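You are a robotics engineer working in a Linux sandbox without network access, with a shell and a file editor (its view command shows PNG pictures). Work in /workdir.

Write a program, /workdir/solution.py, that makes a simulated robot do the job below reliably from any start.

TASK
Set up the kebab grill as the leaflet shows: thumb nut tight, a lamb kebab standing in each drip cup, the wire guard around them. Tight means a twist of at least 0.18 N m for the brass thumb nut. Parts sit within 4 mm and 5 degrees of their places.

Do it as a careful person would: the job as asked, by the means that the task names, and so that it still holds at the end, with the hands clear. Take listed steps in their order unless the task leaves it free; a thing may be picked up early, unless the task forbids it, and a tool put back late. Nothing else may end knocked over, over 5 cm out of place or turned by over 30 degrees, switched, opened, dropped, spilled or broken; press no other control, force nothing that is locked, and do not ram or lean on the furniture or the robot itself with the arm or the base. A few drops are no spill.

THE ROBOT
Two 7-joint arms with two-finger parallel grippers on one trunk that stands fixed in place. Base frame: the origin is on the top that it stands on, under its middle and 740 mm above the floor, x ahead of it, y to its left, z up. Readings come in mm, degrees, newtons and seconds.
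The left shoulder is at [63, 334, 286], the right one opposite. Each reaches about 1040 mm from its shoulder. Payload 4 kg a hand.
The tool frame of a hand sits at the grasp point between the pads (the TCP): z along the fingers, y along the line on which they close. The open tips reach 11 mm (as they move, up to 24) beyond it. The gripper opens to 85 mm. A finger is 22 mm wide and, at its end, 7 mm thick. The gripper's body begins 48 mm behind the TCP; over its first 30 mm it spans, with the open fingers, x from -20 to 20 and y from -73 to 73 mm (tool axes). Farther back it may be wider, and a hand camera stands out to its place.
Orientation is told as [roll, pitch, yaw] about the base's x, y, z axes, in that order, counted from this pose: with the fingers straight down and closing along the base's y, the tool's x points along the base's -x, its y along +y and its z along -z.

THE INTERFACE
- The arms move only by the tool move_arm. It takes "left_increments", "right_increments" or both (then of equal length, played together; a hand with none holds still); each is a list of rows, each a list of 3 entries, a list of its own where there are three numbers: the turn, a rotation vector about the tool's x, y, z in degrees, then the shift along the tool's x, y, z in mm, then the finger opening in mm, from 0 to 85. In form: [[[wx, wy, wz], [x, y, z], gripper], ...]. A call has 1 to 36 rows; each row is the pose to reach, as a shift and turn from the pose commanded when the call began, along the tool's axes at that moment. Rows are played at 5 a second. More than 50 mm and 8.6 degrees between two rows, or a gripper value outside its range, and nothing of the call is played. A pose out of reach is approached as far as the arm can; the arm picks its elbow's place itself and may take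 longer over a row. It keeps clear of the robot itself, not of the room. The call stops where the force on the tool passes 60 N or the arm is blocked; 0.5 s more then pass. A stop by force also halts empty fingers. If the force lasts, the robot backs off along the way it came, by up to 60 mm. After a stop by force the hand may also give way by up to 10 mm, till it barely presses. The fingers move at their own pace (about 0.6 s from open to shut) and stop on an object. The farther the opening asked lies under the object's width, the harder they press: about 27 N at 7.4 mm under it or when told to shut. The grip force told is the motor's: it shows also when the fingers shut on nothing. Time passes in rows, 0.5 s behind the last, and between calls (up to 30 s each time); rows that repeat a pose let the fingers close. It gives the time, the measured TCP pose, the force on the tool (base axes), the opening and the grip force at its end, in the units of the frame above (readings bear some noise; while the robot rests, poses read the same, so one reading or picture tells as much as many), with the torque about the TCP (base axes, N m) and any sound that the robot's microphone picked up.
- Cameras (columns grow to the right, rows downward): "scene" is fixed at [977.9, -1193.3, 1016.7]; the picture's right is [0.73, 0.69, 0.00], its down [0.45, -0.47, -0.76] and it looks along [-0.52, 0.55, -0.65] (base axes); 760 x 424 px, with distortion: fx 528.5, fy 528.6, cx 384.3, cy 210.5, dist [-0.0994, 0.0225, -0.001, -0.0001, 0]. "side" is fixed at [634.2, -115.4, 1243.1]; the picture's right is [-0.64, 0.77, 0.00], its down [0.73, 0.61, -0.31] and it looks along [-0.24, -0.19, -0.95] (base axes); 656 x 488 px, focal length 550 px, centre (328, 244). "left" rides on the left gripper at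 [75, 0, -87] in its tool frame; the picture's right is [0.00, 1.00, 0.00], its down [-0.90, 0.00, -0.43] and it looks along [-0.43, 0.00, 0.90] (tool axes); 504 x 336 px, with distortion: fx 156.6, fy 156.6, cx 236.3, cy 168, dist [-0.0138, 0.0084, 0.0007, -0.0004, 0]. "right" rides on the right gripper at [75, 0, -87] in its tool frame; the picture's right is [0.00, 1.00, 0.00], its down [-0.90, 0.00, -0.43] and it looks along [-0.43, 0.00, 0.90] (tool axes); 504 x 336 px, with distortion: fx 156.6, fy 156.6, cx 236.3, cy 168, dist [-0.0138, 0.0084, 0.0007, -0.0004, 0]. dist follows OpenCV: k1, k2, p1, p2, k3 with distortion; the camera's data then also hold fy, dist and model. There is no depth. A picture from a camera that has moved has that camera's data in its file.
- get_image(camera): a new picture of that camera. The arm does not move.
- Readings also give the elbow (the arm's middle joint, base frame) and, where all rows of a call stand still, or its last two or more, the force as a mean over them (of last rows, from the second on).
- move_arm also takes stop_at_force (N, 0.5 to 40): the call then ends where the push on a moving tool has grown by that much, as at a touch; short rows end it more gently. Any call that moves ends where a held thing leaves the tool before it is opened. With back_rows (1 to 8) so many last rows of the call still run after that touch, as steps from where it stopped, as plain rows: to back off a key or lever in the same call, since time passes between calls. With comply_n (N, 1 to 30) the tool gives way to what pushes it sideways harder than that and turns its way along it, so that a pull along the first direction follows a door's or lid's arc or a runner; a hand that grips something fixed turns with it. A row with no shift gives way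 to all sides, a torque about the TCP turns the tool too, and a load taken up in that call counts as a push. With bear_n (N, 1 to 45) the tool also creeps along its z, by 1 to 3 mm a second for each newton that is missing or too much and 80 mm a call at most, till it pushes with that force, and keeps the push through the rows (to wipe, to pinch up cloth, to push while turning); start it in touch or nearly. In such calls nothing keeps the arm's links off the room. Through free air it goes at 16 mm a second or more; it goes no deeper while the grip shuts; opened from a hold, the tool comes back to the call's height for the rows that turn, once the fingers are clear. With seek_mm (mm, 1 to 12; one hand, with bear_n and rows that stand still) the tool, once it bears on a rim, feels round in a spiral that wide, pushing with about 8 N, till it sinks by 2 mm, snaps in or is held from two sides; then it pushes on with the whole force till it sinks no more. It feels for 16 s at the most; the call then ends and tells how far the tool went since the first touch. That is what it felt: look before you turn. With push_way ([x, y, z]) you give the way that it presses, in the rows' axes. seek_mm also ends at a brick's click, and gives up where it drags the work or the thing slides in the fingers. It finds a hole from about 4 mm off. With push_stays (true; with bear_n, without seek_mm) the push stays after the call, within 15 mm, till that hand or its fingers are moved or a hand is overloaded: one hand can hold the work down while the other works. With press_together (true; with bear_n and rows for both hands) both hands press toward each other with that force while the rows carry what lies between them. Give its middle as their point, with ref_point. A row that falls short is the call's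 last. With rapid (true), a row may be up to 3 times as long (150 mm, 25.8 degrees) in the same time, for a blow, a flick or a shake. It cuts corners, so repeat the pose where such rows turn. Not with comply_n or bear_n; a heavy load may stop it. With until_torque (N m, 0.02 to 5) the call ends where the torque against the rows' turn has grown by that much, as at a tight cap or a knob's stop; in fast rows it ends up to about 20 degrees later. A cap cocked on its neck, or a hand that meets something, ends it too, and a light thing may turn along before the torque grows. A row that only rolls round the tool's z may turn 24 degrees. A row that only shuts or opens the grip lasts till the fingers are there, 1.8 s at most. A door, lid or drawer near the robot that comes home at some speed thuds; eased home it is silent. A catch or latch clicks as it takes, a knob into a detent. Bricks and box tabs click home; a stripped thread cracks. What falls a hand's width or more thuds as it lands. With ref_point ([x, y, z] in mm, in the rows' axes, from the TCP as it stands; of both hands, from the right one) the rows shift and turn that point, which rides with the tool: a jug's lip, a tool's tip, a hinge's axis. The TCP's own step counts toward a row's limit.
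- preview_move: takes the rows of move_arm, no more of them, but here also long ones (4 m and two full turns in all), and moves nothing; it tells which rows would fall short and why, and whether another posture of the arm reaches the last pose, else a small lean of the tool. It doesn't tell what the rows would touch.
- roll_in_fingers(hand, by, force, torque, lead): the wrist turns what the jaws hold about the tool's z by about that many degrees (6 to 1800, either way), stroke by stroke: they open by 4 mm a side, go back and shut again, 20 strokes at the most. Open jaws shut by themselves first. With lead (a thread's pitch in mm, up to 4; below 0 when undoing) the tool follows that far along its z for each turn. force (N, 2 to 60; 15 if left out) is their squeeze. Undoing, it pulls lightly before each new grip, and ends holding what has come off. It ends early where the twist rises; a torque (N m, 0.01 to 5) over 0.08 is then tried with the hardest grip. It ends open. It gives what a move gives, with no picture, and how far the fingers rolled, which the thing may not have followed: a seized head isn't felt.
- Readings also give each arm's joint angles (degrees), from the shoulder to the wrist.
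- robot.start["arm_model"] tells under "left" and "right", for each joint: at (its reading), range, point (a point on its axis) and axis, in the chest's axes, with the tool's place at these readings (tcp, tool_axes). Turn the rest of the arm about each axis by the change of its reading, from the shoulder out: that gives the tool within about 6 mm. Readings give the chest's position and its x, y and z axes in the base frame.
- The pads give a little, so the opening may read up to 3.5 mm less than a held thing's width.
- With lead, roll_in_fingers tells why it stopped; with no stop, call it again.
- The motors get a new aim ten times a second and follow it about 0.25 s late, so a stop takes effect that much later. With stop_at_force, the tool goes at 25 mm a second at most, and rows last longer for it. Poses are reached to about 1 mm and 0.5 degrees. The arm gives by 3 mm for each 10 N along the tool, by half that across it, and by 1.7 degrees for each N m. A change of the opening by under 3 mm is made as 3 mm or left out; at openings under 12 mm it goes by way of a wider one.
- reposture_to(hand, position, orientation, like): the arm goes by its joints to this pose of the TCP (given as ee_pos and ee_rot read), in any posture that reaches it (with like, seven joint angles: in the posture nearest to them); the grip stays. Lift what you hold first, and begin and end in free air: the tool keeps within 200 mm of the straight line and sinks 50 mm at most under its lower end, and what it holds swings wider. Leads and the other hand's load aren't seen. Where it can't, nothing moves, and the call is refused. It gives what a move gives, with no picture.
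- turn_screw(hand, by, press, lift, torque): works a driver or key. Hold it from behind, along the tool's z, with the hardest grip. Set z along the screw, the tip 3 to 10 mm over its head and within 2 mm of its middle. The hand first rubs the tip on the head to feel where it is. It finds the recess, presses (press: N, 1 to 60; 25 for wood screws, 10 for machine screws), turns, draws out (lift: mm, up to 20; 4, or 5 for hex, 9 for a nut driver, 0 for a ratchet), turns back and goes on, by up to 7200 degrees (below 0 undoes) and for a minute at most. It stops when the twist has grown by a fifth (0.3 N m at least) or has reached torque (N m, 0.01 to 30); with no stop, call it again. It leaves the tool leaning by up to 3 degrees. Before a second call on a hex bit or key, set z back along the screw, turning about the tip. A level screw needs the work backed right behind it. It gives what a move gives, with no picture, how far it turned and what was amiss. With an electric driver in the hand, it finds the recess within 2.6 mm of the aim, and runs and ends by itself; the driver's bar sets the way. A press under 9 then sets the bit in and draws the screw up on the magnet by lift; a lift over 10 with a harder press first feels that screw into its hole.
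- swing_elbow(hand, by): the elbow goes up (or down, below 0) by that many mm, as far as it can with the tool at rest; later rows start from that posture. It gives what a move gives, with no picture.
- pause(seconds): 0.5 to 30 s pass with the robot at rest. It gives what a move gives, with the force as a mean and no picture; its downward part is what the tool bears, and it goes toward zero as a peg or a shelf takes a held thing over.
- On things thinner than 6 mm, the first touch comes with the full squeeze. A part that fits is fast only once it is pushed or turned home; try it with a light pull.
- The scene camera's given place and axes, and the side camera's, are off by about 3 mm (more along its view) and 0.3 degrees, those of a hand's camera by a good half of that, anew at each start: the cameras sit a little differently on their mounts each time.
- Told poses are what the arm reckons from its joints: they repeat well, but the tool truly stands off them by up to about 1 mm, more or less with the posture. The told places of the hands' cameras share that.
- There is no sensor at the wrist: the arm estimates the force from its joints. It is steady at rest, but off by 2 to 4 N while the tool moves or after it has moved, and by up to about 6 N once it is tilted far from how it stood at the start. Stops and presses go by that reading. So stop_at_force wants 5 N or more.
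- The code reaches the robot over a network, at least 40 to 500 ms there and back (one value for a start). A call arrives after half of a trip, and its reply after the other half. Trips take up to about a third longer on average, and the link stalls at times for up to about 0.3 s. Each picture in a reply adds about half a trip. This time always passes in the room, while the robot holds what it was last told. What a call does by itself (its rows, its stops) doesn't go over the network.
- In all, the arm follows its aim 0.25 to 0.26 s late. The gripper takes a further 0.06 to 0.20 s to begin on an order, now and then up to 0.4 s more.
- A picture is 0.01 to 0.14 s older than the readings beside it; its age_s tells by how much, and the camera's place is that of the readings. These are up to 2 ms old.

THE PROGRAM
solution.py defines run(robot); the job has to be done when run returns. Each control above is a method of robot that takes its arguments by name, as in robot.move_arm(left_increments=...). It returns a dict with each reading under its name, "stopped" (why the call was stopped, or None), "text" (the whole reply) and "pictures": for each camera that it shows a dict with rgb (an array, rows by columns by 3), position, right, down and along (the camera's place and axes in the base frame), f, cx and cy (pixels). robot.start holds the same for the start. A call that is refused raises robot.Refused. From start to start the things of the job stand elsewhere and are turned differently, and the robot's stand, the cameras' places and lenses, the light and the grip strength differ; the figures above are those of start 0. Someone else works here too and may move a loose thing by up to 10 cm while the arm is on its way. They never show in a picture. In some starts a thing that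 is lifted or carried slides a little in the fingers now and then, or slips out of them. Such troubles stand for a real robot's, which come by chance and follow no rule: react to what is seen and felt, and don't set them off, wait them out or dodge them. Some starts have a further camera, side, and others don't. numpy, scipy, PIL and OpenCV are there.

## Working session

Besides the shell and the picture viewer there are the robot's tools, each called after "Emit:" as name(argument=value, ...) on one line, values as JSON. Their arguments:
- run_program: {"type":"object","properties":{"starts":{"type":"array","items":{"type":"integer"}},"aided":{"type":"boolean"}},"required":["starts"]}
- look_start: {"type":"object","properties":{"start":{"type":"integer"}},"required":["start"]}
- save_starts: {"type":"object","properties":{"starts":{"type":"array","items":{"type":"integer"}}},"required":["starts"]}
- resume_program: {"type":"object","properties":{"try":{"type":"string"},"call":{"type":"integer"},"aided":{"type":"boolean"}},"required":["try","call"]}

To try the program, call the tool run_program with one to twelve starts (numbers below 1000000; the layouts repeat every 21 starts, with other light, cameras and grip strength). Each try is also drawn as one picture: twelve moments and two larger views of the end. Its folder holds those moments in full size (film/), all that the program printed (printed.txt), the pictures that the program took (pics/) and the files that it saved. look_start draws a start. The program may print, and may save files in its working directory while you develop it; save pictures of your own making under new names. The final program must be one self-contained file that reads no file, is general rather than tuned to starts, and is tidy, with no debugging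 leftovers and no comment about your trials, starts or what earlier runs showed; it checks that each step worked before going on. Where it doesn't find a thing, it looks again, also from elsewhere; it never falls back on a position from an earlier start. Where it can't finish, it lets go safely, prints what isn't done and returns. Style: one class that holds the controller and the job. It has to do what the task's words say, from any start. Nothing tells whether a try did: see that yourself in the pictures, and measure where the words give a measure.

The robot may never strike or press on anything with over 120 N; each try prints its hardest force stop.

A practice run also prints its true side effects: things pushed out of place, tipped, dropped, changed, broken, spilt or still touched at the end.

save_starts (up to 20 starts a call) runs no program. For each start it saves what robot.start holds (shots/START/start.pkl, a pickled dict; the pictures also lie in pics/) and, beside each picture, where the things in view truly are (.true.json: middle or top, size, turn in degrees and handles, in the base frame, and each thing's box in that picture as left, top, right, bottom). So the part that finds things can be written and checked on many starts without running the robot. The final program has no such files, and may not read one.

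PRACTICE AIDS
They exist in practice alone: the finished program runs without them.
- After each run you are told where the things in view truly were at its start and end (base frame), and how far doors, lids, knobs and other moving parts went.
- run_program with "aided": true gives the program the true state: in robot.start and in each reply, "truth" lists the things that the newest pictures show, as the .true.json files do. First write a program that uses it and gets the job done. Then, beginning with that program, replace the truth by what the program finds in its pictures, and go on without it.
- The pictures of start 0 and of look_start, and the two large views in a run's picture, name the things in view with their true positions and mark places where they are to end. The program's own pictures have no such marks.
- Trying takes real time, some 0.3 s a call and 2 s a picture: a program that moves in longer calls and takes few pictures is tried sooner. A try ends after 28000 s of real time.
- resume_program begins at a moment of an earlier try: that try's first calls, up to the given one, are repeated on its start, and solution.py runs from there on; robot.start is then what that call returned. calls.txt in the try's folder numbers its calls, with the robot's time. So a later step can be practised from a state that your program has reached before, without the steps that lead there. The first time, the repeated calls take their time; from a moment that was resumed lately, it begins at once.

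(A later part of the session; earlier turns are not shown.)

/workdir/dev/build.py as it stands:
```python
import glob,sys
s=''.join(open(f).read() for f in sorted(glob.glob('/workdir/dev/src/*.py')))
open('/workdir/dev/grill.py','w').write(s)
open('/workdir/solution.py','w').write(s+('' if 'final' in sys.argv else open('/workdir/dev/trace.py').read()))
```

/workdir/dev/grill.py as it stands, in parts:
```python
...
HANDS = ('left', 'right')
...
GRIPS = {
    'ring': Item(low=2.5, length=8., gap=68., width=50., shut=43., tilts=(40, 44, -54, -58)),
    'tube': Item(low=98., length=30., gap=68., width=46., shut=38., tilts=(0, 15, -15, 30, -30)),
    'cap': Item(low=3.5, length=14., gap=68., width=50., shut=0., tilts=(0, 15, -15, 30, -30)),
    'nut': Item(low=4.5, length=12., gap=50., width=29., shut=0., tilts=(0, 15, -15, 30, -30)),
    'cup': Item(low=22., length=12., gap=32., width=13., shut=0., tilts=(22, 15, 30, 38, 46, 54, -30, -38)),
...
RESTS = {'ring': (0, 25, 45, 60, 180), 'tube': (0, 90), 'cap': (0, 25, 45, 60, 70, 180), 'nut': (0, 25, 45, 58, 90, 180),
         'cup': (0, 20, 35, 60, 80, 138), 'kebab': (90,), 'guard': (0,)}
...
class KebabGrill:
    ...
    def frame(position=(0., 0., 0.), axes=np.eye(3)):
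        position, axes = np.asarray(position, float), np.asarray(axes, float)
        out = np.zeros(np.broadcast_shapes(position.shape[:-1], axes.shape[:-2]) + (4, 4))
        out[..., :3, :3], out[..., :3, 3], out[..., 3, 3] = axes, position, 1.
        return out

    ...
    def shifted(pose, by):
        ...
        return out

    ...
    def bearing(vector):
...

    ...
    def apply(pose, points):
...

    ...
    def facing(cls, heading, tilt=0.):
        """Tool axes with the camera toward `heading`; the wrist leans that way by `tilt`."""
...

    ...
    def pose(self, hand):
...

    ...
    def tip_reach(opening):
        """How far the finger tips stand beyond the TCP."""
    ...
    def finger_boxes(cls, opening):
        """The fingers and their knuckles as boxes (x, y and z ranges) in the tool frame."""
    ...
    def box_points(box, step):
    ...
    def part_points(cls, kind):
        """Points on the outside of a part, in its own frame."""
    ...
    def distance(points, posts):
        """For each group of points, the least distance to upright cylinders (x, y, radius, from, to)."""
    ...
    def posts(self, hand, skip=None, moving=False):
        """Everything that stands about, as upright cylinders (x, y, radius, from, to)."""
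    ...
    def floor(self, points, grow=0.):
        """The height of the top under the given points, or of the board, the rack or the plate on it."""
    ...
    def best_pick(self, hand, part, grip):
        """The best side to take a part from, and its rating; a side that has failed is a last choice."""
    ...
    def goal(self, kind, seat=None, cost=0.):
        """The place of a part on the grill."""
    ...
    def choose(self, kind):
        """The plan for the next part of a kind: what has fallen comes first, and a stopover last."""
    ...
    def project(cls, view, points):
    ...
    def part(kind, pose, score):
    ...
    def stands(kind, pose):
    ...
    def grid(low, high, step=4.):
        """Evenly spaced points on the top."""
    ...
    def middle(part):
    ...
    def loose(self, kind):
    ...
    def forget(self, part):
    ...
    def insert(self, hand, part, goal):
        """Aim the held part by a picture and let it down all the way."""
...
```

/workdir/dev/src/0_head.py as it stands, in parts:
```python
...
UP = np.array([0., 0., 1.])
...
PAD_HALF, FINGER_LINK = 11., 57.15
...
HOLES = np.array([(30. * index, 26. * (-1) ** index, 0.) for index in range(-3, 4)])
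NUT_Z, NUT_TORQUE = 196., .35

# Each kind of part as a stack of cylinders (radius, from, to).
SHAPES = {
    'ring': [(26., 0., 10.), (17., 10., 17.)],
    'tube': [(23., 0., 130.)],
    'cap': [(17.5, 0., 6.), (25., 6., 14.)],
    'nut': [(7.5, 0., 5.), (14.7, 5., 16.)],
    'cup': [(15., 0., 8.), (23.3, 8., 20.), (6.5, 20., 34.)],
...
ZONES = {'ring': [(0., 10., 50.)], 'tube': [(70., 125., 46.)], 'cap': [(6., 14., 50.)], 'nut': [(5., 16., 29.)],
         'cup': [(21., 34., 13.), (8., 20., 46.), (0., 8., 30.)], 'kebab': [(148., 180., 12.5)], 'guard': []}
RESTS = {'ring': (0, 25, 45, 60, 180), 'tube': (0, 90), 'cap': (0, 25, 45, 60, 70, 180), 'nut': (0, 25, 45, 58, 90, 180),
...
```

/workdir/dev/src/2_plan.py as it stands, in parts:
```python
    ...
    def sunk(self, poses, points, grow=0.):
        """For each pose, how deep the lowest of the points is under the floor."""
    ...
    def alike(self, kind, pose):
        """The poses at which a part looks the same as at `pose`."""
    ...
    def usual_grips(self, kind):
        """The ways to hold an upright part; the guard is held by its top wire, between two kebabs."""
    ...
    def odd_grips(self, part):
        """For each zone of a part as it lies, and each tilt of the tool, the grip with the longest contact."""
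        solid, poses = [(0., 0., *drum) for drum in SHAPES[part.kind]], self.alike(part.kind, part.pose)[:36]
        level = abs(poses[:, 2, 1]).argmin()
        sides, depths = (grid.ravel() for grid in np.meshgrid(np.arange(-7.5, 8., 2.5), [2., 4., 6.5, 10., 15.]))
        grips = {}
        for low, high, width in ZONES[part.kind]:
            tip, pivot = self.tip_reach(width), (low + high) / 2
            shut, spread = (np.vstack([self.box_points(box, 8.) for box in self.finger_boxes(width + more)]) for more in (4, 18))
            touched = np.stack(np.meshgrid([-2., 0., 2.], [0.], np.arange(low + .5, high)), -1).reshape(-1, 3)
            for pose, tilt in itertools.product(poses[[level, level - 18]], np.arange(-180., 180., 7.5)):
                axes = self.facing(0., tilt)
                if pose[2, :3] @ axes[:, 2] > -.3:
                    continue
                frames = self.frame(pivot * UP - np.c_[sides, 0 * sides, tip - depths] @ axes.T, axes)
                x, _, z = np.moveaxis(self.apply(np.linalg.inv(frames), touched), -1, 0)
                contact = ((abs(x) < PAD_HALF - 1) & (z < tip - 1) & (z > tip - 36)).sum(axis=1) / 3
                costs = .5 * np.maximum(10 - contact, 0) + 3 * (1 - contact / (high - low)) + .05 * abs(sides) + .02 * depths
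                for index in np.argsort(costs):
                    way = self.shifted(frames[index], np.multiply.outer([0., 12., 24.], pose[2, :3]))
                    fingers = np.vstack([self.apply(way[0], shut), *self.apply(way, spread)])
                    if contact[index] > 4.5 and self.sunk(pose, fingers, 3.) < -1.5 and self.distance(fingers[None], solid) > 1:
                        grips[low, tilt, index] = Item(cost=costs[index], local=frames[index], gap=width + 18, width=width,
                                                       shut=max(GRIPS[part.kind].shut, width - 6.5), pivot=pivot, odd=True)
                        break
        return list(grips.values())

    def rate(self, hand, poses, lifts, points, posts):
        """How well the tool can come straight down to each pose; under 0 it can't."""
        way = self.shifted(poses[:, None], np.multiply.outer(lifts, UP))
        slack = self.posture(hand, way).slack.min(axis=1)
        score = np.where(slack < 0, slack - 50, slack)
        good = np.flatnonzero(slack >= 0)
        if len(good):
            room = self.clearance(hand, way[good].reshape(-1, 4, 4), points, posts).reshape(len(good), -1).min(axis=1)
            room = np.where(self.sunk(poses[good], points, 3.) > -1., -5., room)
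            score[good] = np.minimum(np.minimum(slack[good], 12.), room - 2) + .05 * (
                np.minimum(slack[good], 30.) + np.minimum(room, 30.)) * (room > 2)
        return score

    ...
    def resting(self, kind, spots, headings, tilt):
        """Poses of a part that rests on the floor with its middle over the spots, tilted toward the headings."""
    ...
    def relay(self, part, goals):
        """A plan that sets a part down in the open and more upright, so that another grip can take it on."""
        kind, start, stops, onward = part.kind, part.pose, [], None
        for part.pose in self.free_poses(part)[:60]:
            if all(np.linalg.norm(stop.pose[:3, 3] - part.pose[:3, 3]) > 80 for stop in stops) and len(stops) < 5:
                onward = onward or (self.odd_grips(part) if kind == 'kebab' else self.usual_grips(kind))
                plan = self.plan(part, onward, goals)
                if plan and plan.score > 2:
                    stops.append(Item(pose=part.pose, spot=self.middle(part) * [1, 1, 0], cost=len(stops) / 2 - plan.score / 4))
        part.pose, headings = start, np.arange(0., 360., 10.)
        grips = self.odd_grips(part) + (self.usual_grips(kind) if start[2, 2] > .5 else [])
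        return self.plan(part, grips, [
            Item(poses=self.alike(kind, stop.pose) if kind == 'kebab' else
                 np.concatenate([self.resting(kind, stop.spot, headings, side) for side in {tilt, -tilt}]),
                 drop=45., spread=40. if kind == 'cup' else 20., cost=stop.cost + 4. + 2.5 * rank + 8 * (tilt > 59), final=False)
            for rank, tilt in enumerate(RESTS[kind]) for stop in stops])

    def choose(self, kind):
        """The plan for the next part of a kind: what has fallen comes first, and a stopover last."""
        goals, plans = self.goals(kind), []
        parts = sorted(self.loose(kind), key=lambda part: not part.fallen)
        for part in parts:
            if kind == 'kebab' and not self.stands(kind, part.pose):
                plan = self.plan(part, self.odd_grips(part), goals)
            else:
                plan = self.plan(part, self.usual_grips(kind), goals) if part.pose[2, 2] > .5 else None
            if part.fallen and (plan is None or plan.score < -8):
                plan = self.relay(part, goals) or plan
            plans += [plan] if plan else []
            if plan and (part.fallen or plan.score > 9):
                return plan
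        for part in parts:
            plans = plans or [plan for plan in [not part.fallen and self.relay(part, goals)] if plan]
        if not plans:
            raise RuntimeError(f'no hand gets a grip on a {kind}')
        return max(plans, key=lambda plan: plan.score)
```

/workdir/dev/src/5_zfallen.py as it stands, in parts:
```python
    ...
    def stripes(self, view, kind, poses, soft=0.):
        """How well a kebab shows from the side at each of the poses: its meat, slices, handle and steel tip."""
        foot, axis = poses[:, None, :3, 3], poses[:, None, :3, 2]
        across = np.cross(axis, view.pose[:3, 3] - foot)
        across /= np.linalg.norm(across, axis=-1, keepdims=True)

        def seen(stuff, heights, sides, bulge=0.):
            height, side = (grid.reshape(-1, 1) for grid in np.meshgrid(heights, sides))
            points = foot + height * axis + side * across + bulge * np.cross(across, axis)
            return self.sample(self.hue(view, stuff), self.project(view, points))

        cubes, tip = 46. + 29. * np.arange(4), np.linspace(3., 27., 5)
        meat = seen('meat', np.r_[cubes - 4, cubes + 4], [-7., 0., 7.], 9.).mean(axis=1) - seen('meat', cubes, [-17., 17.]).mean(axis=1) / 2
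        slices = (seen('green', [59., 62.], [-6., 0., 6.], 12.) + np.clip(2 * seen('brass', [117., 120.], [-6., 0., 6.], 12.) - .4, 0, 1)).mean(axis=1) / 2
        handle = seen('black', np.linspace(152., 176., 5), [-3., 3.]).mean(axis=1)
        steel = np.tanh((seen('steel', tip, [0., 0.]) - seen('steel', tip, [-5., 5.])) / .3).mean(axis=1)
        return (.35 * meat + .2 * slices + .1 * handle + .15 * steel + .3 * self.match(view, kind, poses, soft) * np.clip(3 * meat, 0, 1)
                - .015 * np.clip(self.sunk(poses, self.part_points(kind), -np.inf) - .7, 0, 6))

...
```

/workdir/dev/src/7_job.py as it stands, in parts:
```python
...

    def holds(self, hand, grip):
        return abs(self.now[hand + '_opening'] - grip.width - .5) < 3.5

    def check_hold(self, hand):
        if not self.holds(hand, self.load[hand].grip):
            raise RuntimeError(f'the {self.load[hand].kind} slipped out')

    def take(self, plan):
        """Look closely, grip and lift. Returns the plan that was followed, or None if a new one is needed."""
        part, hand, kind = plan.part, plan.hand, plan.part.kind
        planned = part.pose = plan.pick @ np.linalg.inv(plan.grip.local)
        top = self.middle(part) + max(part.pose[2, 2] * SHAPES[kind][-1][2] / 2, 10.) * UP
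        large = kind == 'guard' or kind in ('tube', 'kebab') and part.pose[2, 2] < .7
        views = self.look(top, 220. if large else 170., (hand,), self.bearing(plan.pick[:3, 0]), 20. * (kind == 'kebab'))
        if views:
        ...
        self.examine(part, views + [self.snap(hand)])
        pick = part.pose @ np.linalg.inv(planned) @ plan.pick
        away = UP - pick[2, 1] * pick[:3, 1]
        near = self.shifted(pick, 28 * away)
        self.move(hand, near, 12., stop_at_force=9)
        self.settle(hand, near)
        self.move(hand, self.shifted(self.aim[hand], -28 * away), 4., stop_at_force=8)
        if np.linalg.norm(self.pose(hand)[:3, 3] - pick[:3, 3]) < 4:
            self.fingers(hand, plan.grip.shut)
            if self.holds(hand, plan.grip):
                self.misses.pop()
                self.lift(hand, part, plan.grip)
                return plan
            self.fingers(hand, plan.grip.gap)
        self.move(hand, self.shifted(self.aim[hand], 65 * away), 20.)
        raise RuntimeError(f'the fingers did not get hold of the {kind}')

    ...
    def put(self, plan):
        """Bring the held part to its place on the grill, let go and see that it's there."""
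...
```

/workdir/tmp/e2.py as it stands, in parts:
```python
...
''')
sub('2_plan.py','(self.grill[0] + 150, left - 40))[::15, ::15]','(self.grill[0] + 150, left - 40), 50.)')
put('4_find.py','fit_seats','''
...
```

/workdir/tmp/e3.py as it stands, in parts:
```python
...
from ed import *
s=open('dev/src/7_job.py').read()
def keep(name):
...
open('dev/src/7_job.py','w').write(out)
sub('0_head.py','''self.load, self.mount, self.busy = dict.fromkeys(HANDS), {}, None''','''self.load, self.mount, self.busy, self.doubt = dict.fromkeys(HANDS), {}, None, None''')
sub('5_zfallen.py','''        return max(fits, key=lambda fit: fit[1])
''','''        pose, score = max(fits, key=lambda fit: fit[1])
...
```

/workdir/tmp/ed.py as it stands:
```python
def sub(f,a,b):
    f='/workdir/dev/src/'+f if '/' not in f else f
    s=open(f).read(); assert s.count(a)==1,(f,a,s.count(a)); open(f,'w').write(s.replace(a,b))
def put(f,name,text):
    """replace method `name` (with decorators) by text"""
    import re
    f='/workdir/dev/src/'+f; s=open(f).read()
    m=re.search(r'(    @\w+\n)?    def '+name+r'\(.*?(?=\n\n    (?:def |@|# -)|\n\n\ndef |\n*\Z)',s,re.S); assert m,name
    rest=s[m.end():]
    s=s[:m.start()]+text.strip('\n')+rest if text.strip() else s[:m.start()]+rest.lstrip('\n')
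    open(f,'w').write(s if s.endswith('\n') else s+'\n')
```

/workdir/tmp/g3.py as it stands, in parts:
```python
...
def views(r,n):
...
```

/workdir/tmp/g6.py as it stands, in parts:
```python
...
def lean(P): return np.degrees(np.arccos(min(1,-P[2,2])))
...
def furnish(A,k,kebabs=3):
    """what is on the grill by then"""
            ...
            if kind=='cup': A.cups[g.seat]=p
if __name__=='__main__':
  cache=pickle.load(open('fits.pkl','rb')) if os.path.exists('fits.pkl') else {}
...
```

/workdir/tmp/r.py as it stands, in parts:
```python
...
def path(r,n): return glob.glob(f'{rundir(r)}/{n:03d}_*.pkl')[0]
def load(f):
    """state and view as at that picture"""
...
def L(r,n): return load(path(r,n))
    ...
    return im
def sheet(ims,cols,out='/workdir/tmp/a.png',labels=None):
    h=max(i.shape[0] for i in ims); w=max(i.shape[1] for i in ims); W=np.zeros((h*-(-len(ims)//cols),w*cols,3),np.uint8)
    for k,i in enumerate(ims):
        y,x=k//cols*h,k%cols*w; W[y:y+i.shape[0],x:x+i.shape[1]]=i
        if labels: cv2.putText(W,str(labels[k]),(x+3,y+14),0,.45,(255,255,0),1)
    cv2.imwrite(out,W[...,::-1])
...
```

```bash
cd /workdir && python - <<'EOF'
import sys; sys.path.insert(0,'/workdir/tmp')
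from ed import *
sub('2_plan.py','''grips[low, tilt, index] = Item(cost=costs[index], local=frames[index], gap=width + 18, width=width,
                                                       shut=max(GRIPS[part.kind].shut, width - 6.5), pivot=pivot, odd=True)''',
'''grips[low, tilt, index] = Item(cost=costs[index], local=frames[index], gap=width + 18, width=width,
                                                       shut=max(GRIPS[part.kind].shut, width - 6.5), pivot=pivot, tilt=tilt, odd=True)''')
sub('2_plan.py','''    def rate(''','''    def onward_grips(self, part):
        """The grips with which a part can go straight to its place. A kebab's tip has to be in the camera's sight."""
        if part.kind == 'kebab' and not self.stands('kebab', part.pose):
            return [Item(**dict(vars(grip), cost=grip.cost + .3 * max(abs(grip.tilt) - 45, 0) + 6 * (grip.tilt < 0)))
                    for grip in self.odd_grips(part) if -50 < grip.tilt < 65]
        return self.usual_grips(part.kind) if part.pose[2, 2] > .5 else []

    def rate(''')
sub('2_plan.py','''onward = onward or (self.odd_grips(part) if kind == 'kebab' else self.usual_grips(kind))''','''onward = onward or self.onward_grips(part)''')
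sub('2_plan.py','''            if kind == 'kebab' and not self.stands(kind, part.pose):
                plan = self.plan(part, self.odd_grips(part), goals)
            else:
                plan = self.plan(part, self.usual_grips(kind), goals) if part.pose[2, 2] > .5 else None
''','''            plan = self.plan(part, self.onward_grips(part), goals)
''')
EOF
python dev/build.py; cd tmp; (K=3 python g6.py k > o1.txt &  K=6 python g6.py k alone > o2.txt; wait); cat o1.txt; echo; cat o2.txt
```

```text
start5 29 kebab [271.9  95.9  56.5] 80 az -99: OTHER PART  3.9s
start5 45 kebab [358.9 124.9  35.3] 109 az -90: OTHER PART  3.2s
start13 29 kebab [ 371.1 -200.5   54.7] 73 az -80: OTHER PART  7.3s
start13 42 kebab [446.4  12.5  12. ] 91 az 20: left 1.7 w12 odd c1.8 lean 46>45 seat 2  0.4s
start13 63 kebab [ 517.5 -229.9   23.1] 101 az -78: right 2.9 w12 odd c2.4 lean 56>45 seat 2  0.6s
start13 71 kebab [414.7 -20.6  12.1] 90 az 5: left -0.2 w12 odd c3.7 lean 38>53 seat 2  0.4s
start19 29 kebab [184.7  26.7  35.7] 110 az 105: OTHER PART  7.4s
start19 42 kebab [ 214.4 -123.8   12.8] 90 az 179: left 6.6 w12 odd c5.9 lean 30>60 seat 2  0.5s
start19 50 kebab [332.8  46.5  11.1] 90 az 29: OTHER PART  6.4s
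start19 63 kebab [288.1 -57.8  46.8] 92 az 174: left 2.8 w12 odd c6.6 lean 32>60 seat 2  0.7s
start19 71 kebab [141.6 -65.9  32.8] 107 az -178: right 1.8 w12 odd c2.0 lean 28>45 RELAY [ 290.  -610.    23.5] tilt 90  6.9s

start5 29 kebab [271.9  95.9  56.5] 80 az -99: no hand gets a grip on a kebab  4.2s
start5 45 kebab [358.9 124.9  35.3] 109 az -90: no hand gets a grip on a kebab  3.9s
start13 29 kebab [ 371.1 -200.5   54.7] 73 az -80: no hand gets a grip on a kebab  8.1s
start13 42 kebab [446.4  12.5  12. ] 91 az 20: left 1.2 w12 odd c3.9 lean 38>53 seat 0  0.5s
start13 63 kebab [ 517.5 -229.9   23.1] 101 az -78: right 2.1 w12 odd c2.4 lean 56>45 seat 0  0.7s
start13 71 kebab [414.7 -20.6  12.1] 90 az 5: left -0.8 w12 odd c3.7 lean 38>53 seat 0  0.4s
start19 29 kebab [184.7  26.7  35.7] 110 az 105: no hand gets a grip on a kebab  7.5s
start19 42 kebab [ 214.4 -123.8   12.8] 90 az 179: left 6.6 w12 odd c5.9 lean 30>60 seat 0  0.5s
start19 50 kebab [332.8  46.5  11.1] 90 az 29: no hand gets a grip on a kebab  7.6s
start19 63 kebab [288.1 -57.8  46.8] 92 az 174: left 3.7 w12 odd c6.6 lean 32>60 seat 0  0.7s
start19 71 kebab [141.6 -65.9  32.8] 107 az -178: right 1.7 w12 odd c2.0 lean 28>45 RELAY [ 353.6 -456.4   23.5] tilt 90  8.5s
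```

```bash
cd /workdir/tmp && cat > g7.py <<'EOF'
from g6 import *
cache=pickle.load(open('fits.pkl','rb'))
ims=[]
for r,n in (('033_start5',29),('033_start5',45),('033_start13',29),('033_start19',29),('033_start19',50)):
    A,vs=views(r,n); furnish(A,'kebab',6); p=A.part('kebab',*cache[r,n]); A.parts=[q for q in A.parts if q.placed or q.kind!='kebab']+[p]
    h=p.pose[:3,3]+164*p.pose[:3,2]; G=A.odd_grips(p)
    print(r,n,'G',A.grill,'handle',h,'floor',A.floor(h),'grips',len(G),'guard',[q.pose[:3,3] for q in A.parts if q.kind=='guard'], 'picks',sum(A.best_pick(hand,p,g)[0]>0 for g in G for hand in HANDS))
    for v in vs[2:4]:
        im=v.rgb.clip(0,255).astype(np.uint8).copy()
        for q in A.project(v,A.apply(A.rack,np.array([[x*110,y*46,35] for x in (-1,0,1) for y in (-1,1)]))): cv2.circle(im,tuple(q.round().astype(int).tolist()),2,(0,255,0),-1)
        q=A.project(v,h); cv2.circle(im,tuple(q.round().astype(int).tolist()),2,(0,255,255),-1)
        ims.append(cv2.resize(im[30:270,110:380],None,fx=1.2,fy=1.2))
sheet(ims,4)
EOF
python g7.py
```

```text
033_start5 29 G [245.3   1.1   0. ] handle [260.2  24.   69.8] floor 48.0 grips 38 guard [array([253.4, 489.5,   0.3])] picks 0
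033_start5 45 G [245.3   1.1   0. ] handle [359.4  54.7  11.7] floor 0.0 grips 6 guard [array([253.4, 489.5,   0.3])] picks 0
033_start13 29 G [ 344.9 -301.1    0. ] handle [ 383.3 -270.2   76.5] floor 48.0 grips 38 guard [array([371.3, 119.1,   0.6])] picks 0
033_start19 29 G [ 245.  -248.8    0. ] handle [167.   94.1  10.9] floor 0.0 grips 30 guard [array([298.3, 172. ,  -0.3])] picks 0
033_start19 50 G [ 245.  -248.8    0. ] handle [397.4  82.6  11. ] floor 0.0 grips 34 guard [array([298.3, 172. ,  -0.3])] picks 0
```

View /workdir/tmp/a.png

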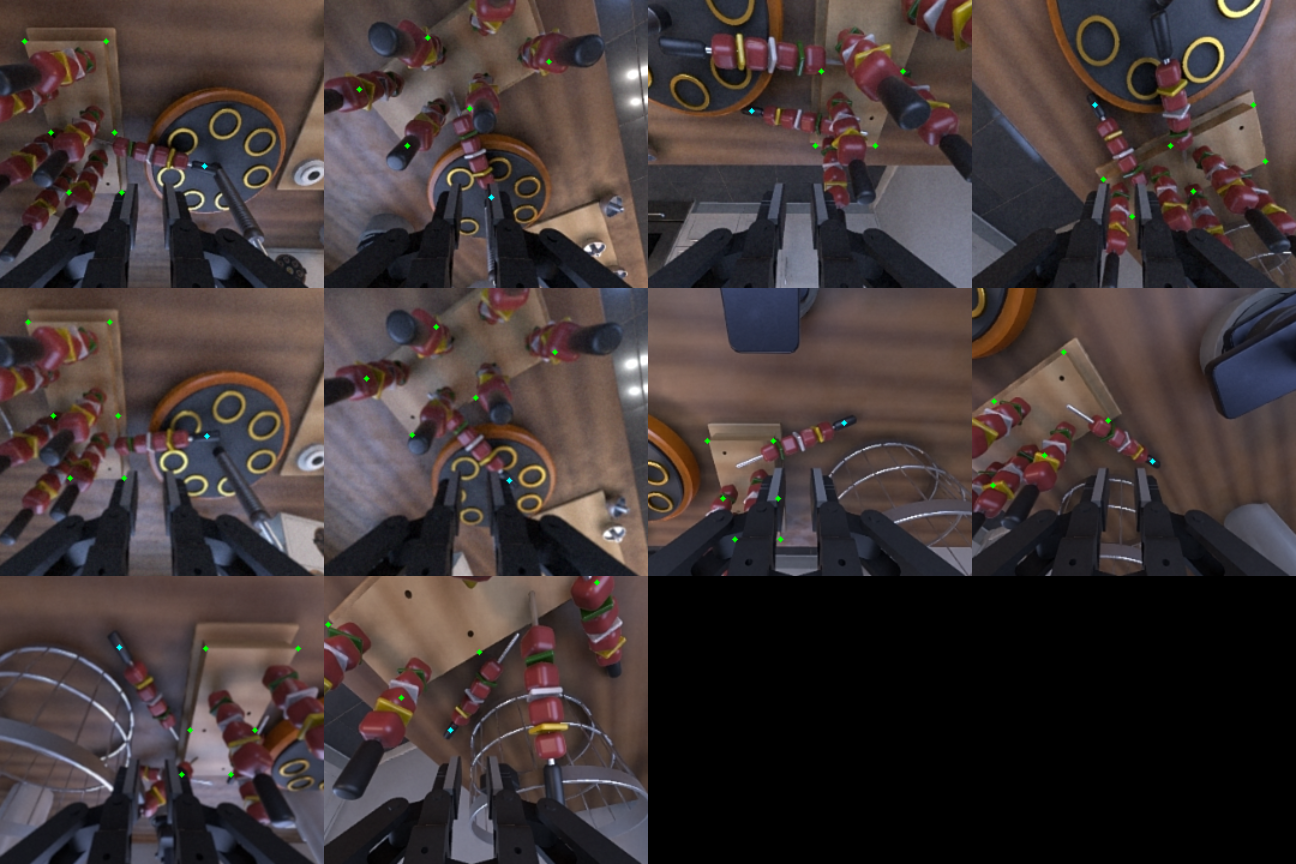

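```bash
cd /workdir && python - <<'EOF'
import sys; sys.path.insert(0,'/workdir/tmp')
from ed import *
sub('0_head.py',"""'cup': [(21., 34., 13.), (8., 20., 46.), (0., 8., 30.)], 'kebab': [(148., 180., 12.5)], 'guard': []}""",
"""'cup': [(21., 34., 13.), (8., 20., 46.), (0., 8., 30.)], 'guard': [],
         'kebab': [(148., 180., 12.5), *((cube - 9, cube + 9, 27.) for cube in CUBES)]}""")
sub('0_head.py',"""NUT_Z, NUT_TORQUE = 196., .35
""","""NUT_Z, NUT_TORQUE = 196., .35
CUBES = np.array([46., 75., 104., 133.])
""")
sub('5_zfallen.py',"""        cubes, tip = 46. + 29. * np.arange(4), np.linspace(3., 27., 5)
        meat = seen('meat', np.r_[cubes - 4, cubes + 4], [-7., 0., 7.], 9.).mean(axis=1) - seen('meat', cubes, [-17., 17.]).mean(axis=1) / 2""",
"""        tip = np.linspace(3., 27., 5)
        meat = seen('meat', np.r_[CUBES - 4, CUBES + 4], [-7., 0., 7.], 9.).mean(axis=1) - seen('meat', CUBES, [-17., 17.]).mean(axis=1) / 2""")
put('2_plan.py','odd_grips','''
    def odd_grips(self, part, zones):
        """For each of the zones of a part as it lies, and each tilt of the tool, the grip with the longest contact."""
        solid, poses = [(0., 0., *drum) for drum in SHAPES[part.kind]], self.alike(part.kind, part.pose)[:36]
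        level = abs(poses[:, 2, 1]).argmin()
        sides, depths = (grid.ravel() for grid in np.meshgrid(np.arange(-7.5, 8., 2.5), [2., 4., 6.5, 10., 15.]))
        grips = {}
        for low, high, width in zones:
            tip, pivot, meat = self.tip_reach(width), (low + high) / 2, part.kind == 'kebab' and width > 20
            shut, spread = (np.vstack([self.box_points(box, 8.) for box in self.finger_boxes(width + more)]) for more in (4, 18))
            touched = np.stack(np.meshgrid([-2., 0., 2.], [0.], np.arange(low + .5, high)), -1).reshape(-1, 3)
            for pose, tilt in itertools.product(poses[[level, level - 18]], np.arange(-180., 180., 15. if meat else 7.5)):
                axes = self.facing(0., tilt)
                if pose[2, :3] @ axes[:, 2] > -.3:
                    continue
                frames = self.frame(pivot * UP - np.c_[sides, 0 * sides, tip - depths] @ axes.T, axes)
                x, _, z = np.moveaxis(self.apply(np.linalg.inv(frames), touched), -1, 0)
                contact = ((abs(x) < PAD_HALF - 1) & (z < tip - 1) & (z > tip - 36)).sum(axis=1) / 3
                costs = .5 * np.maximum(10 - contact, 0) + 3 * (1 - contact / (high - low)) + .05 * abs(sides) + .05 * abs(depths - 6)
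                for index in np.argsort(costs):
                    way = self.shifted(frames[index], np.multiply.outer([0., 12., 24.], pose[2, :3]))
                    fingers = np.vstack([self.apply(way[0], shut), *self.apply(way, spread)])
                    if contact[index] > 4.5 and self.sunk(pose, fingers, 3.) < -1.5 and self.distance(fingers[None], solid) > 1:
                        grips[low, tilt, index] = Item(
                            cost=costs[index] + meat * (10 + abs(pivot - 90) / 15), local=frames[index], gap=width + 18, width=width,
                            shut=None if meat else max(GRIPS[part.kind].shut, width - 6.5), pivot=pivot, tilt=tilt, odd=True)
                        break
        return list(grips.values())
''')
sub('2_plan.py',"for grip in self.odd_grips(part) if -50","for grip in self.odd_grips(part, ZONES['kebab'][:1]) if -50")
sub('2_plan.py',"grips = self.odd_grips(part) + (self.usual_grips(kind) if start[2, 2] > .5 else [])","grips = self.odd_grips(part, ZONES[kind]) + (self.usual_grips(kind) if start[2, 2] > .5 else [])")
put('7_job.py','holds','''
    def holds(self, hand, grip):
        if grip.shut is None:
            return self.now[hand + '_grasp_force'] > 3
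        return abs(self.now[hand + '_opening'] - grip.width - .5) < 3.5

    def squeeze(self, hand, grip):
        """Shut the fingers on a part; on meat, whose width varies, step by step till they just hold it."""
        for opening in np.arange(30., 16., -3.1) if grip.shut is None else [grip.shut]:
            self.fingers(hand, opening)
            if self.now[hand + '_grasp_force'] > 6:
                break
        return self.holds(hand, grip)
''')
sub('7_job.py','''            self.fingers(hand, plan.grip.shut)
            if self.holds(hand, plan.grip):''','''            if self.squeeze(hand, plan.grip):''')
EOF
python dev/build.py; cd tmp; (K=3 python g6.py k > o1.txt &  K=6 python g6.py k alone > o2.txt; wait); cat o1.txt; echo; cat o2.txt; grep -h grasp_force ../runs/032_start11/calls.txt | head -3; python - <<'EOF'
from r import *
for n in (1,26,28,32,36,44,102,103,107):
    A,v=L('032_start11',n); print(n,v.file.split('/')[-1],A.now[v.camera+'_opening'],A.now[v.camera+'_grasp_force'])
EOF
```

```text
start5 29 kebab [271.9  95.9  56.5] 80 az -99: OTHER PART  5.8s
start5 45 kebab [358.9 124.9  35.3] 109 az -90: left -6.8 w27 odd c11.0 lean 21>0 RELAY [ 190.  -170.    23.5] tilt 90  3.9s
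start13 29 kebab [ 371.1 -200.5   54.7] 73 az -80: right -17.4 w27 odd c11.2 lean 37>45 RELAY [ 316.4 -633.6   24.4] tilt 90  9.8s
start13 42 kebab [446.4  12.5  12. ] 91 az 20: left 1.7 w12 odd c1.8 lean 46>45 seat 2  0.3s
start13 63 kebab [ 517.5 -229.9   23.1] 101 az -78: right 3.0 w12 odd c2.3 lean 56>45 seat 2  0.6s
start13 71 kebab [414.7 -20.6  12.1] 90 az 5: left -0.2 w12 odd c3.7 lean 38>53 seat 2  0.4s
start19 29 kebab [184.7  26.7  35.7] 110 az 105: right -9.1 w27 odd c11.0 lean 25>10 RELAY [ 290.  -610.    25.3] tilt 90  9.2s
start19 42 kebab [ 214.4 -123.8   12.8] 90 az 179: left 6.7 w12 odd c5.8 lean 30>60 seat 2  0.4s
start19 50 kebab [332.8  46.5  11.1] 90 az 29: OTHER PART  7.0s
start19 63 kebab [288.1 -57.8  46.8] 92 az 174: left 1.7 w12 odd c6.7 lean 32>60 seat 2  0.5s
start19 71 kebab [141.6 -65.9  32.8] 107 az -178: right 1.9 w12 odd c1.9 lean 28>45 RELAY [ 290.  -610.    23.5] tilt 90  5.6s

start5 29 kebab [271.9  95.9  56.5] 80 az -99: right -8.0 w27 odd c13.0 lean 10>10 RELAY [ 370.  -170.    23.5] tilt 90  6.4s
start5 45 kebab [358.9 124.9  35.3] 109 az -90: right -5.8 w27 odd c11.0 lean 4>15 RELAY [ 370.  -170.    23.5] tilt 90  4.2s
start13 29 kebab [ 371.1 -200.5   54.7] 73 az -80: right -8.8 w27 odd c13.9 lean 17>10 RELAY [ 316.4 -633.6   23.5] tilt 90  10.1s
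start13 42 kebab [446.4  12.5  12. ] 91 az 20: left 1.1 w12 odd c1.8 lean 46>45 seat 0  0.4s
start13 63 kebab [ 517.5 -229.9   23.1] 101 az -78: right 2.2 w12 odd c2.3 lean 56>45 seat 0  0.6s
start13 71 kebab [414.7 -20.6  12.1] 90 az 5: left -0.9 w12 odd c3.7 lean 38>53 seat 0  0.4s
start19 29 kebab [184.7  26.7  35.7] 110 az 105: right -8.4 w27 odd c11.0 lean 38>15 RELAY [ 200.  -420.    23.5] tilt 90  10.5s
start19 42 kebab [ 214.4 -123.8   12.8] 90 az 179: left 6.7 w12 odd c5.8 lean 30>60 seat 0  0.4s
start19 50 kebab [332.8  46.5  11.1] 90 az 29: no hand gets a grip on a kebab  7.2s
start19 63 kebab [288.1 -57.8  46.8] 92 az 174: left 3.6 w12 odd c6.7 lean 32>60 seat 0  0.5s
start19 71 kebab [141.6 -65.9  32.8] 107 az -178: right 1.8 w12 odd c1.9 lean 28>45 RELAY [ 353.6 -456.4   23.5] tilt 90  7.2s
1 001_find_grill.pkl 85.2 0.1
26 026_take_ring.pkl 85.2 0.0
28 028_insert_ring.pkl 52.1 43.2
32 032_insert_tube.pkl 45.6 35.0
36 036_insert_cap.pkl 47.5 43.6
44 044_insert_cup.pkl 13.9 43.8
102 102_find_tip_kebab.pkl 12.7 24.6
103 103_insert_kebab.pkl 12.7 25.3
107 107_insert_guard.pkl 3.6 39.8
```

```bash
cd /workdir && python - <<'EOF'
import sys; sys.path.insert(0,'/workdir/tmp')
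from ed import *
sub('2_plan.py','''    def odd_grips(self, part, zones):
        """For each of the zones of a part as it lies, and each tilt of the tool, the grip with the longest contact."""''',
'''    def odd_grips(self, part, zones, cramped=False):
        """For each of the zones of a part as it lies, and each tilt of the tool, the grip with the longest contact.
        In a cramped spot the fingers open less, and the hand leans sideways."""''')
sub('2_plan.py','''        level = abs(poses[:, 2, 1]).argmin()
''','''        rolls, more = ([-2, 2, 16, 20], 10.) if cramped else ([0, 18], 18.)
        poses = poses[(abs(poses[:, 2, 1]).argmin() + np.array(rolls)) % 36]
''')
sub('2_plan.py','self.finger_boxes(width + more)]) for more in (4, 18))','self.finger_boxes(gap)]) for gap in (width + 4, width + more))')
sub('2_plan.py','itertools.product(poses[[level, level - 18]], np','itertools.product(poses, np')
sub('2_plan.py','gap=width + 18, width=width,','gap=width + more, width=width,')
sub('2_plan.py','[2., 4., 6.5, 10., 15.]','[1.5, 3., 4.5, 6.5, 10., 15.]')
sub('2_plan.py','''        grips = self.odd_grips(part, ZONES[kind]) + (self.usual_grips(kind) if start[2, 2] > .5 else [])
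        return self.plan(part, grips, [
            Item(poses=self.alike(kind, stop.pose) if kind == 'kebab' else
                 np.concatenate([self.resting(kind, stop.spot, headings, side) for side in {tilt, -tilt}]),
                 drop=45., spread=40. if kind == 'cup' else 20., cost=stop.cost + 4. + 2.5 * rank + 8 * (tilt > 59), final=False)
            for rank, tilt in enumerate(RESTS[kind]) for stop in stops])
''','''        stops = [Item(poses=self.alike(kind, stop.pose) if kind == 'kebab' else
                      np.concatenate([self.resting(kind, stop.spot, headings, side) for side in {tilt, -tilt}]),
                      drop=45., spread=40. if kind == 'cup' else 20., cost=stop.cost + 4. + 2.5 * rank + 8 * (tilt > 59), final=False)
                 for rank, tilt in enumerate(RESTS[kind]) for stop in stops]
        grips = self.odd_grips(part, ZONES[kind]) + (self.usual_grips(kind) if start[2, 2] > .5 else [])
        return self.plan(part, grips, stops) or self.plan(part, self.odd_grips(part, ZONES[kind], True), stops)
''')
sub('7_job.py','''        if grip.shut is None:
            return self.now[hand + '_grasp_force'] > 3
''','''        if grip.shut is None:
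            return self.now[hand + '_grasp_force'] > 3.
''')
EOF
python dev/build.py; cd tmp; (python g6.py s > o1.txt &  K=6 python g6.py k alone > o2.txt; wait); cat o1.txt | grep -v std; echo; cat o2.txt | grep RELAY; grep hand o2.txt; tail -12 ../runs/032_start16/log.txt | cut -c1-200; ls ../runs/032_start16/*.pkl | tail -2
```

```text
start5 112 cup [ 477.7 -125.9   17.5] 133 az 19: left 9.4 w46 odd c0.0 lean 37>63 RELAY [ 288.4 -315.1   18.6] tilt 35  5.3s
start13 99 cup [ 323.  -573.9   27. ] 141 az -171: right -3.8 w46 odd c0.0 lean 12>55 RELAY [ 319.2 -532.8   30.2] tilt 80  7.1s
start13 127 ring [ 335.7 -418.9   24.4] 107 az 79: left -6.3 w50 odd c0.0 lean 22>52 RELAY [229.  -75.9  18.4] tilt 45  2.8s
start19 107 cup [ 341.4 -382.9   16.8] 175 az -1: right -6.3 w46 odd c0.4 lean 11>57 RELAY [ 301.4 -470.    39.6] tilt 138  7.1s
start5 126 nut [ 112.8 -424.2    9. ] 175 az 124: right -8.5 w29 odd c2.9 lean 35>30 RELAY [ 230.  -220.    26.8] tilt 180  1.9s
start19 135 nut [ 248.7 -697.4   14.7] 92 az -86: right 8.2 w29 odd c0.0 lean 33>15 RELAY [ 342.8 -565.1   16.9] tilt 45  2.1s

start5 29 kebab [271.9  95.9  56.5] 80 az -99: right -8.0 w27 odd c13.0 lean 10>10 RELAY [ 370.  -170.    23.5] tilt 90  5.7s
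start5 45 kebab [358.9 124.9  35.3] 109 az -90: right -5.8 w27 odd c11.0 lean 4>15 RELAY [ 370.  -170.    23.5] tilt 90  4.6s
start13 29 kebab [ 371.1 -200.5   54.7] 73 az -80: right -8.7 w27 odd c14.2 lean 17>10 RELAY [ 316.4 -633.6   23.5] tilt 90  7.9s
start19 29 kebab [184.7  26.7  35.7] 110 az 105: right -8.3 w27 odd c11.0 lean 38>15 RELAY [ 200.  -420.    23.5] tilt 90  9.4s
start19 50 kebab [332.8  46.5  11.1] 90 az 29: left -4.3 w12 odd c5.6 lean 48>45 RELAY [140.  270.   13.5] tilt 90  12.2s
start19 71 kebab [141.6 -65.9  32.8] 107 az -178: right 1.8 w12 odd c1.9 lean 28>45 RELAY [ 353.6 -456.4   23.5] tilt 90  8.0s
[147|16] take ok op 44.8 F [0.6, 0.4, -3.0] stop 
[154|16] hold 28 foot moved [ 1.  -0.3 -0.1] turned [ 0.   0.4 -0. ] 58
[154|16] track 28 [244.4 600.2   0. ] 0.1 shows 2.70
[154|16] target [-0.3  0.2  0. ]
[168|16] lower height -0.1 op 44.8 F [0.2, -0.8, 1.1] stop stopped in row 14 (left hand 
[173|16] track 29 [244.9 600.1   0. ] 0.1 shows 3.39
[173|16] seated 29 tube[244.1 600.3  58. ]/0 [-0.8  0.3  0. ] [43.] 
[173|18] !! choose raised RuntimeError('no hand gets a grip on a cap')
[173|18] -- recover 29
[173|20] !! choose raised RuntimeError('no hand gets a grip on a cap')
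[173|20] !! install raised RuntimeError('the cap is not in its place: no hand gets a grip on a cap')
[179|20] END ring:0 tube:0 cap:1 nut:1 cup:7 kebab:7 guard:1
../runs/032_start16/028_insert_tube.pkl
../runs/032_start16/029_seated_tube.pkl
```

```bash
cd /workdir/tmp && cat > g8.py <<'EOF'
from g6 import *
TIP={'ring':70,'cap':80,'nut':65,'cup':45,'tube':15,'kebab':0}
def chain(A,p):
    k=p.kind; out=[]
    for i in range(5):
        try: pl=A.choose(k)
        except RuntimeError as e: out.append('FAIL'); break
        if pl.part is not p: out.append('OTHER'); break
        if pl.goal.final: out.append(f'done{pl.score:.0f}'); break
        end=pl.put@np.linalg.inv(pl.grip.local); t=tilt(end); p.pose=end; mid=A.middle(p)*[1,1,0]; az=A.bearing(end[:3,2])
        out.append(f'{t:.0f}(w{pl.grip.width:.0f} {lean(pl.pick):.0f}>{lean(pl.put):.0f} s{pl.score:.0f})')
        t=0 if t<TIP[k] else 75 if k=='cup' and t<100 else t
        p.pose=A.resting(k,mid,np.array(az),t); p.fallen=True
    return ' '.join(out)
if __name__=='__main__':
  if sys.argv[1]=='16':
    A,v=L('032_start16',29); p=A.loose('cap')[0]; A.parts[[q.kind for q in A.parts].index('tube')].placed=True; print(A.middle(p),tilt(p.pose),chain(A,p))
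  else:
    rng=np.random.default_rng(int(sys.argv[1]))
    for i in range(int(sys.argv[2])):
        r=rng.choice(['032_start0','032_start11','032_start16','032_start3','032_start8','033_start13','033_start5'])
        A,v=load(sorted(glob.glob(f'/workdir/runs/{r}/*take_ring.pkl')+glob.glob(f'/workdir/runs/{r}/026*.pkl'))[0]); A.rack=A.frame(A.grill+[50,194,0]); A.load=dict.fromkeys(HANDS)
        k,t=[('cup',138),('cup',180),('cup',75),('nut',180),('nut',90),('ring',180),('cap',180),('tube',90),('ring',90)][rng.integers(9)]
        furnish(A,k); own=A.loose(k)
        if k=='cup':
            for q in own[:rng.integers(1,7)]: A.forget(q)
        while 1:
            spot=A.grill+[rng.uniform(-130,200),rng.uniform(-450,-60),0]
            pose=A.resting(k,spot,np.array(rng.uniform(0,360)),t)
            if A.distance(A.apply(pose,A.part_points(k))[None],A.posts('left'))[0]>1: break
        p=A.part(k,pose,1); p.fallen=True; A.parts.append(p); t0=time.time()
        print(r[4:],k,t,(spot-A.grill)[:2],chain(A,p),f'{time.time()-t0:.0f}s',flush=True)
EOF
python g8.py 16; (python g8.py 1 24 > o1.txt & python g8.py 2 24 > o2.txt; wait); cat o1.txt o2.txt | sort -k2,3
```

```text
[154.4 349.9  11.6] 15.241625650431466 25(w50 39>28 s1) done15
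start0 cap 180 [ -37.5 -260.8] 180(w50 23>23 s-9) 180(w50 8>8 s-10) 180(w50 8>8 s-10) 180(w50 8>8 s-10) 180(w50 8>8 s-10) 8s
start11 cap 180 [  72.8 -416.4] 180(w50 0>0 s-8) 180(w50 0>0 s-8) 180(w50 0>0 s-8) 180(w50 0>0 s-8) 180(w50 0>0 s-8) 14s
start13 cap 180 [-127.7 -198.2] 180(w50 23>23 s-10) 180(w50 0>0 s-9) 180(w50 0>0 s-9) 180(w50 0>0 s-9) 180(w50 0>0 s-9) 9s
start5 cap 180 [  -9.2 -245.8] 180(w50 0>0 s-8) 180(w50 0>0 s-8) 180(w50 0>0 s-8) 180(w50 0>0 s-8) 180(w50 0>0 s-8) 15s
start0 cup 138 [ 176. -144.] 35(w46 53>63 s2) done12 8s
start13 cup 138 [  17.1 -325.8] 35(w46 51>55 s-1) done14 7s
start13 cup 138 [  54.6 -171.7] 35(w46 51>55 s0) done14 10s
start13 cup 138 [ -71.1 -295.5] 80(w46 48>10 s-3) 0(w46 24>53 s14) done14 14s
start16 cup 138 [  85.8 -281.8] 35(w46 40>63 s10) done15 5s
start16 cup 138 [ -75.7 -303.7] 138(w46 27>27 s-6) 80(w46 13>70 s-4) 20(w13 18>70 s11) done15 24s
start16 cup 138 [ 118.7 -240.1] 60(w46 30>52 s-7) 20(w13 15>70 s11) done15 19s
start16 cup 138 [-126.8 -127.3] 80(w46 24>40 s-9) 35(w13 15>55 s8) done15 10s
start3 cup 138 [  91.4 -370. ] 35(w46 49>55 s6) done13 10s
start5 cup 138 [  -2.7 -275.8] 80(w46 13>48 s-4) 20(w46 0>55 s12) done16 17s
start0 cup 180 [ -26.3 -327.9] 138(w46 52>10 s-6) 80(w46 40>18 s-4) 0(w46 53>23 s13) done12 22s
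start11 cup 180 [ 125.6 -141.5] 138(w46 45>3 s-5) 20(w46 55>63 s9) done14 19s
start13 cup 180 [  40.3 -404.8] 138(w46 45>3 s-5) 35(w46 44>63 s2) done14 12s
start11 cup 75 [ -55.2 -181.3] 0(w46 24>53 s13) done14 8s
start11 cup 75 [ 143.1 -290.4] 0(w46 30>45 s15) done14 6s
start13 cup 75 [ 123.6 -367.4] 20(w46 23>33 s11) done14 6s
start13 cup 75 [ 138.7 -414.2] 0(w46 30>45 s15) done14 4s
start8 cup 75 [ -95.  -203.1] 35(w46 15>55 s9) done13 10s
start0 nut 180 [   8.9 -190.7] 180(w29 15>15 s-9) 180(w29 15>15 s-9) 180(w29 15>15 s-9) 180(w29 15>15 s-9) 180(w29 15>15 s-9) 21s
start5 nut 180 [ -37.  -366.1] 180(w29 45>45 s-18) 180(w29 8>8 s-7) 180(w29 8>8 s-7) 180(w29 8>8 s-7) 180(w29 8>8 s-7) 27s
start0 nut 90 [  82.7 -291.4] 0(w29 42>53 s0) done12 6s
start11 nut 90 [ -66.9 -418.2] 25(w29 12>58 s-1) done13 2s
start11 nut 90 [ 140.  -404.1] 45(w29 8>38 s5) done13 6s
start3 nut 90 [ 183.7 -393.8] 25(w29 37>28 s12) done13 3s
start5 nut 90 [  81.6 -117.5] FAIL 3s
start5 nut 90 [ -34.5 -408.9] 58(w29 37>6 s7) done13 3s
start5 nut 90 [ -63.4 -105.1] 25(w29 18>50 s2) done13 2s
start8 nut 90 [ 122.7 -291.2] 25(w29 18>50 s10) done12 4s
start11 ring 180 [  18.  -306.6] 180(w50 45>45 s-17) 180(w50 38>38 s-4) 180(w50 38>38 s-4) 180(w50 38>38 s-4) 180(w50 38>38 s-4) 14s
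start13 ring 180 [ 164.1 -147.5] 180(w50 0>0 s-5) 180(w50 0>0 s-4) 180(w50 0>0 s-4) 180(w50 0>0 s-4) 180(w50 0>0 s-4) 15s
start16 ring 180 [ 121.8 -177.8] 180(w50 8>8 s-5) 180(w50 0>0 s-5) 180(w50 0>0 s-5) 180(w50 0>0 s-5) 180(w50 0>0 s-5) 14s
start8 ring 180 [ 172.8 -181. ] 180(w50 15>15 s-4) 180(w50 15>15 s-4) 180(w50 15>15 s-4) 180(w50 15>15 s-4) 180(w50 15>15 s-4) 16s
start11 ring 90 [ -49.3 -200.1] 25(w50 30>42 s9) done10 8s
start13 ring 90 [ 109.2 -238.9] 0(w50 46>45 s-2) done10 3s
start3 ring 90 [  25.4 -179.4] 0(w50 45>45 s9) done10 5s
start8 ring 90 [-123.4 -125.1] 25(w50 36>35 s-3) done10 4s
start11 tube 90 [ 156.1 -140.4] 0(w46 23>68 s12) done15 3s
start13 tube 90 [  95.5 -143. ] 0(w46 15>75 s13) done14 2s
start13 tube 90 [ -58.6 -410.7] 0(w46 15>75 s13) done15 1s
start13 tube 90 [ 142.9 -104.6] 0(w46 15>75 s13) done14 2s
start16 tube 90 [  -0.8 -377. ] 0(w46 42>53 s8) done16 3s
start16 tube 90 [  55.8 -149.4] 0(w46 42>53 s9) done14 3s
start3 tube 90 [   3.  -370.7] 0(w46 8>98 s6) done15 2s
start5 tube 90 [ 191.6 -214. ] 0(w46 12>83 s10) done16 4s
```

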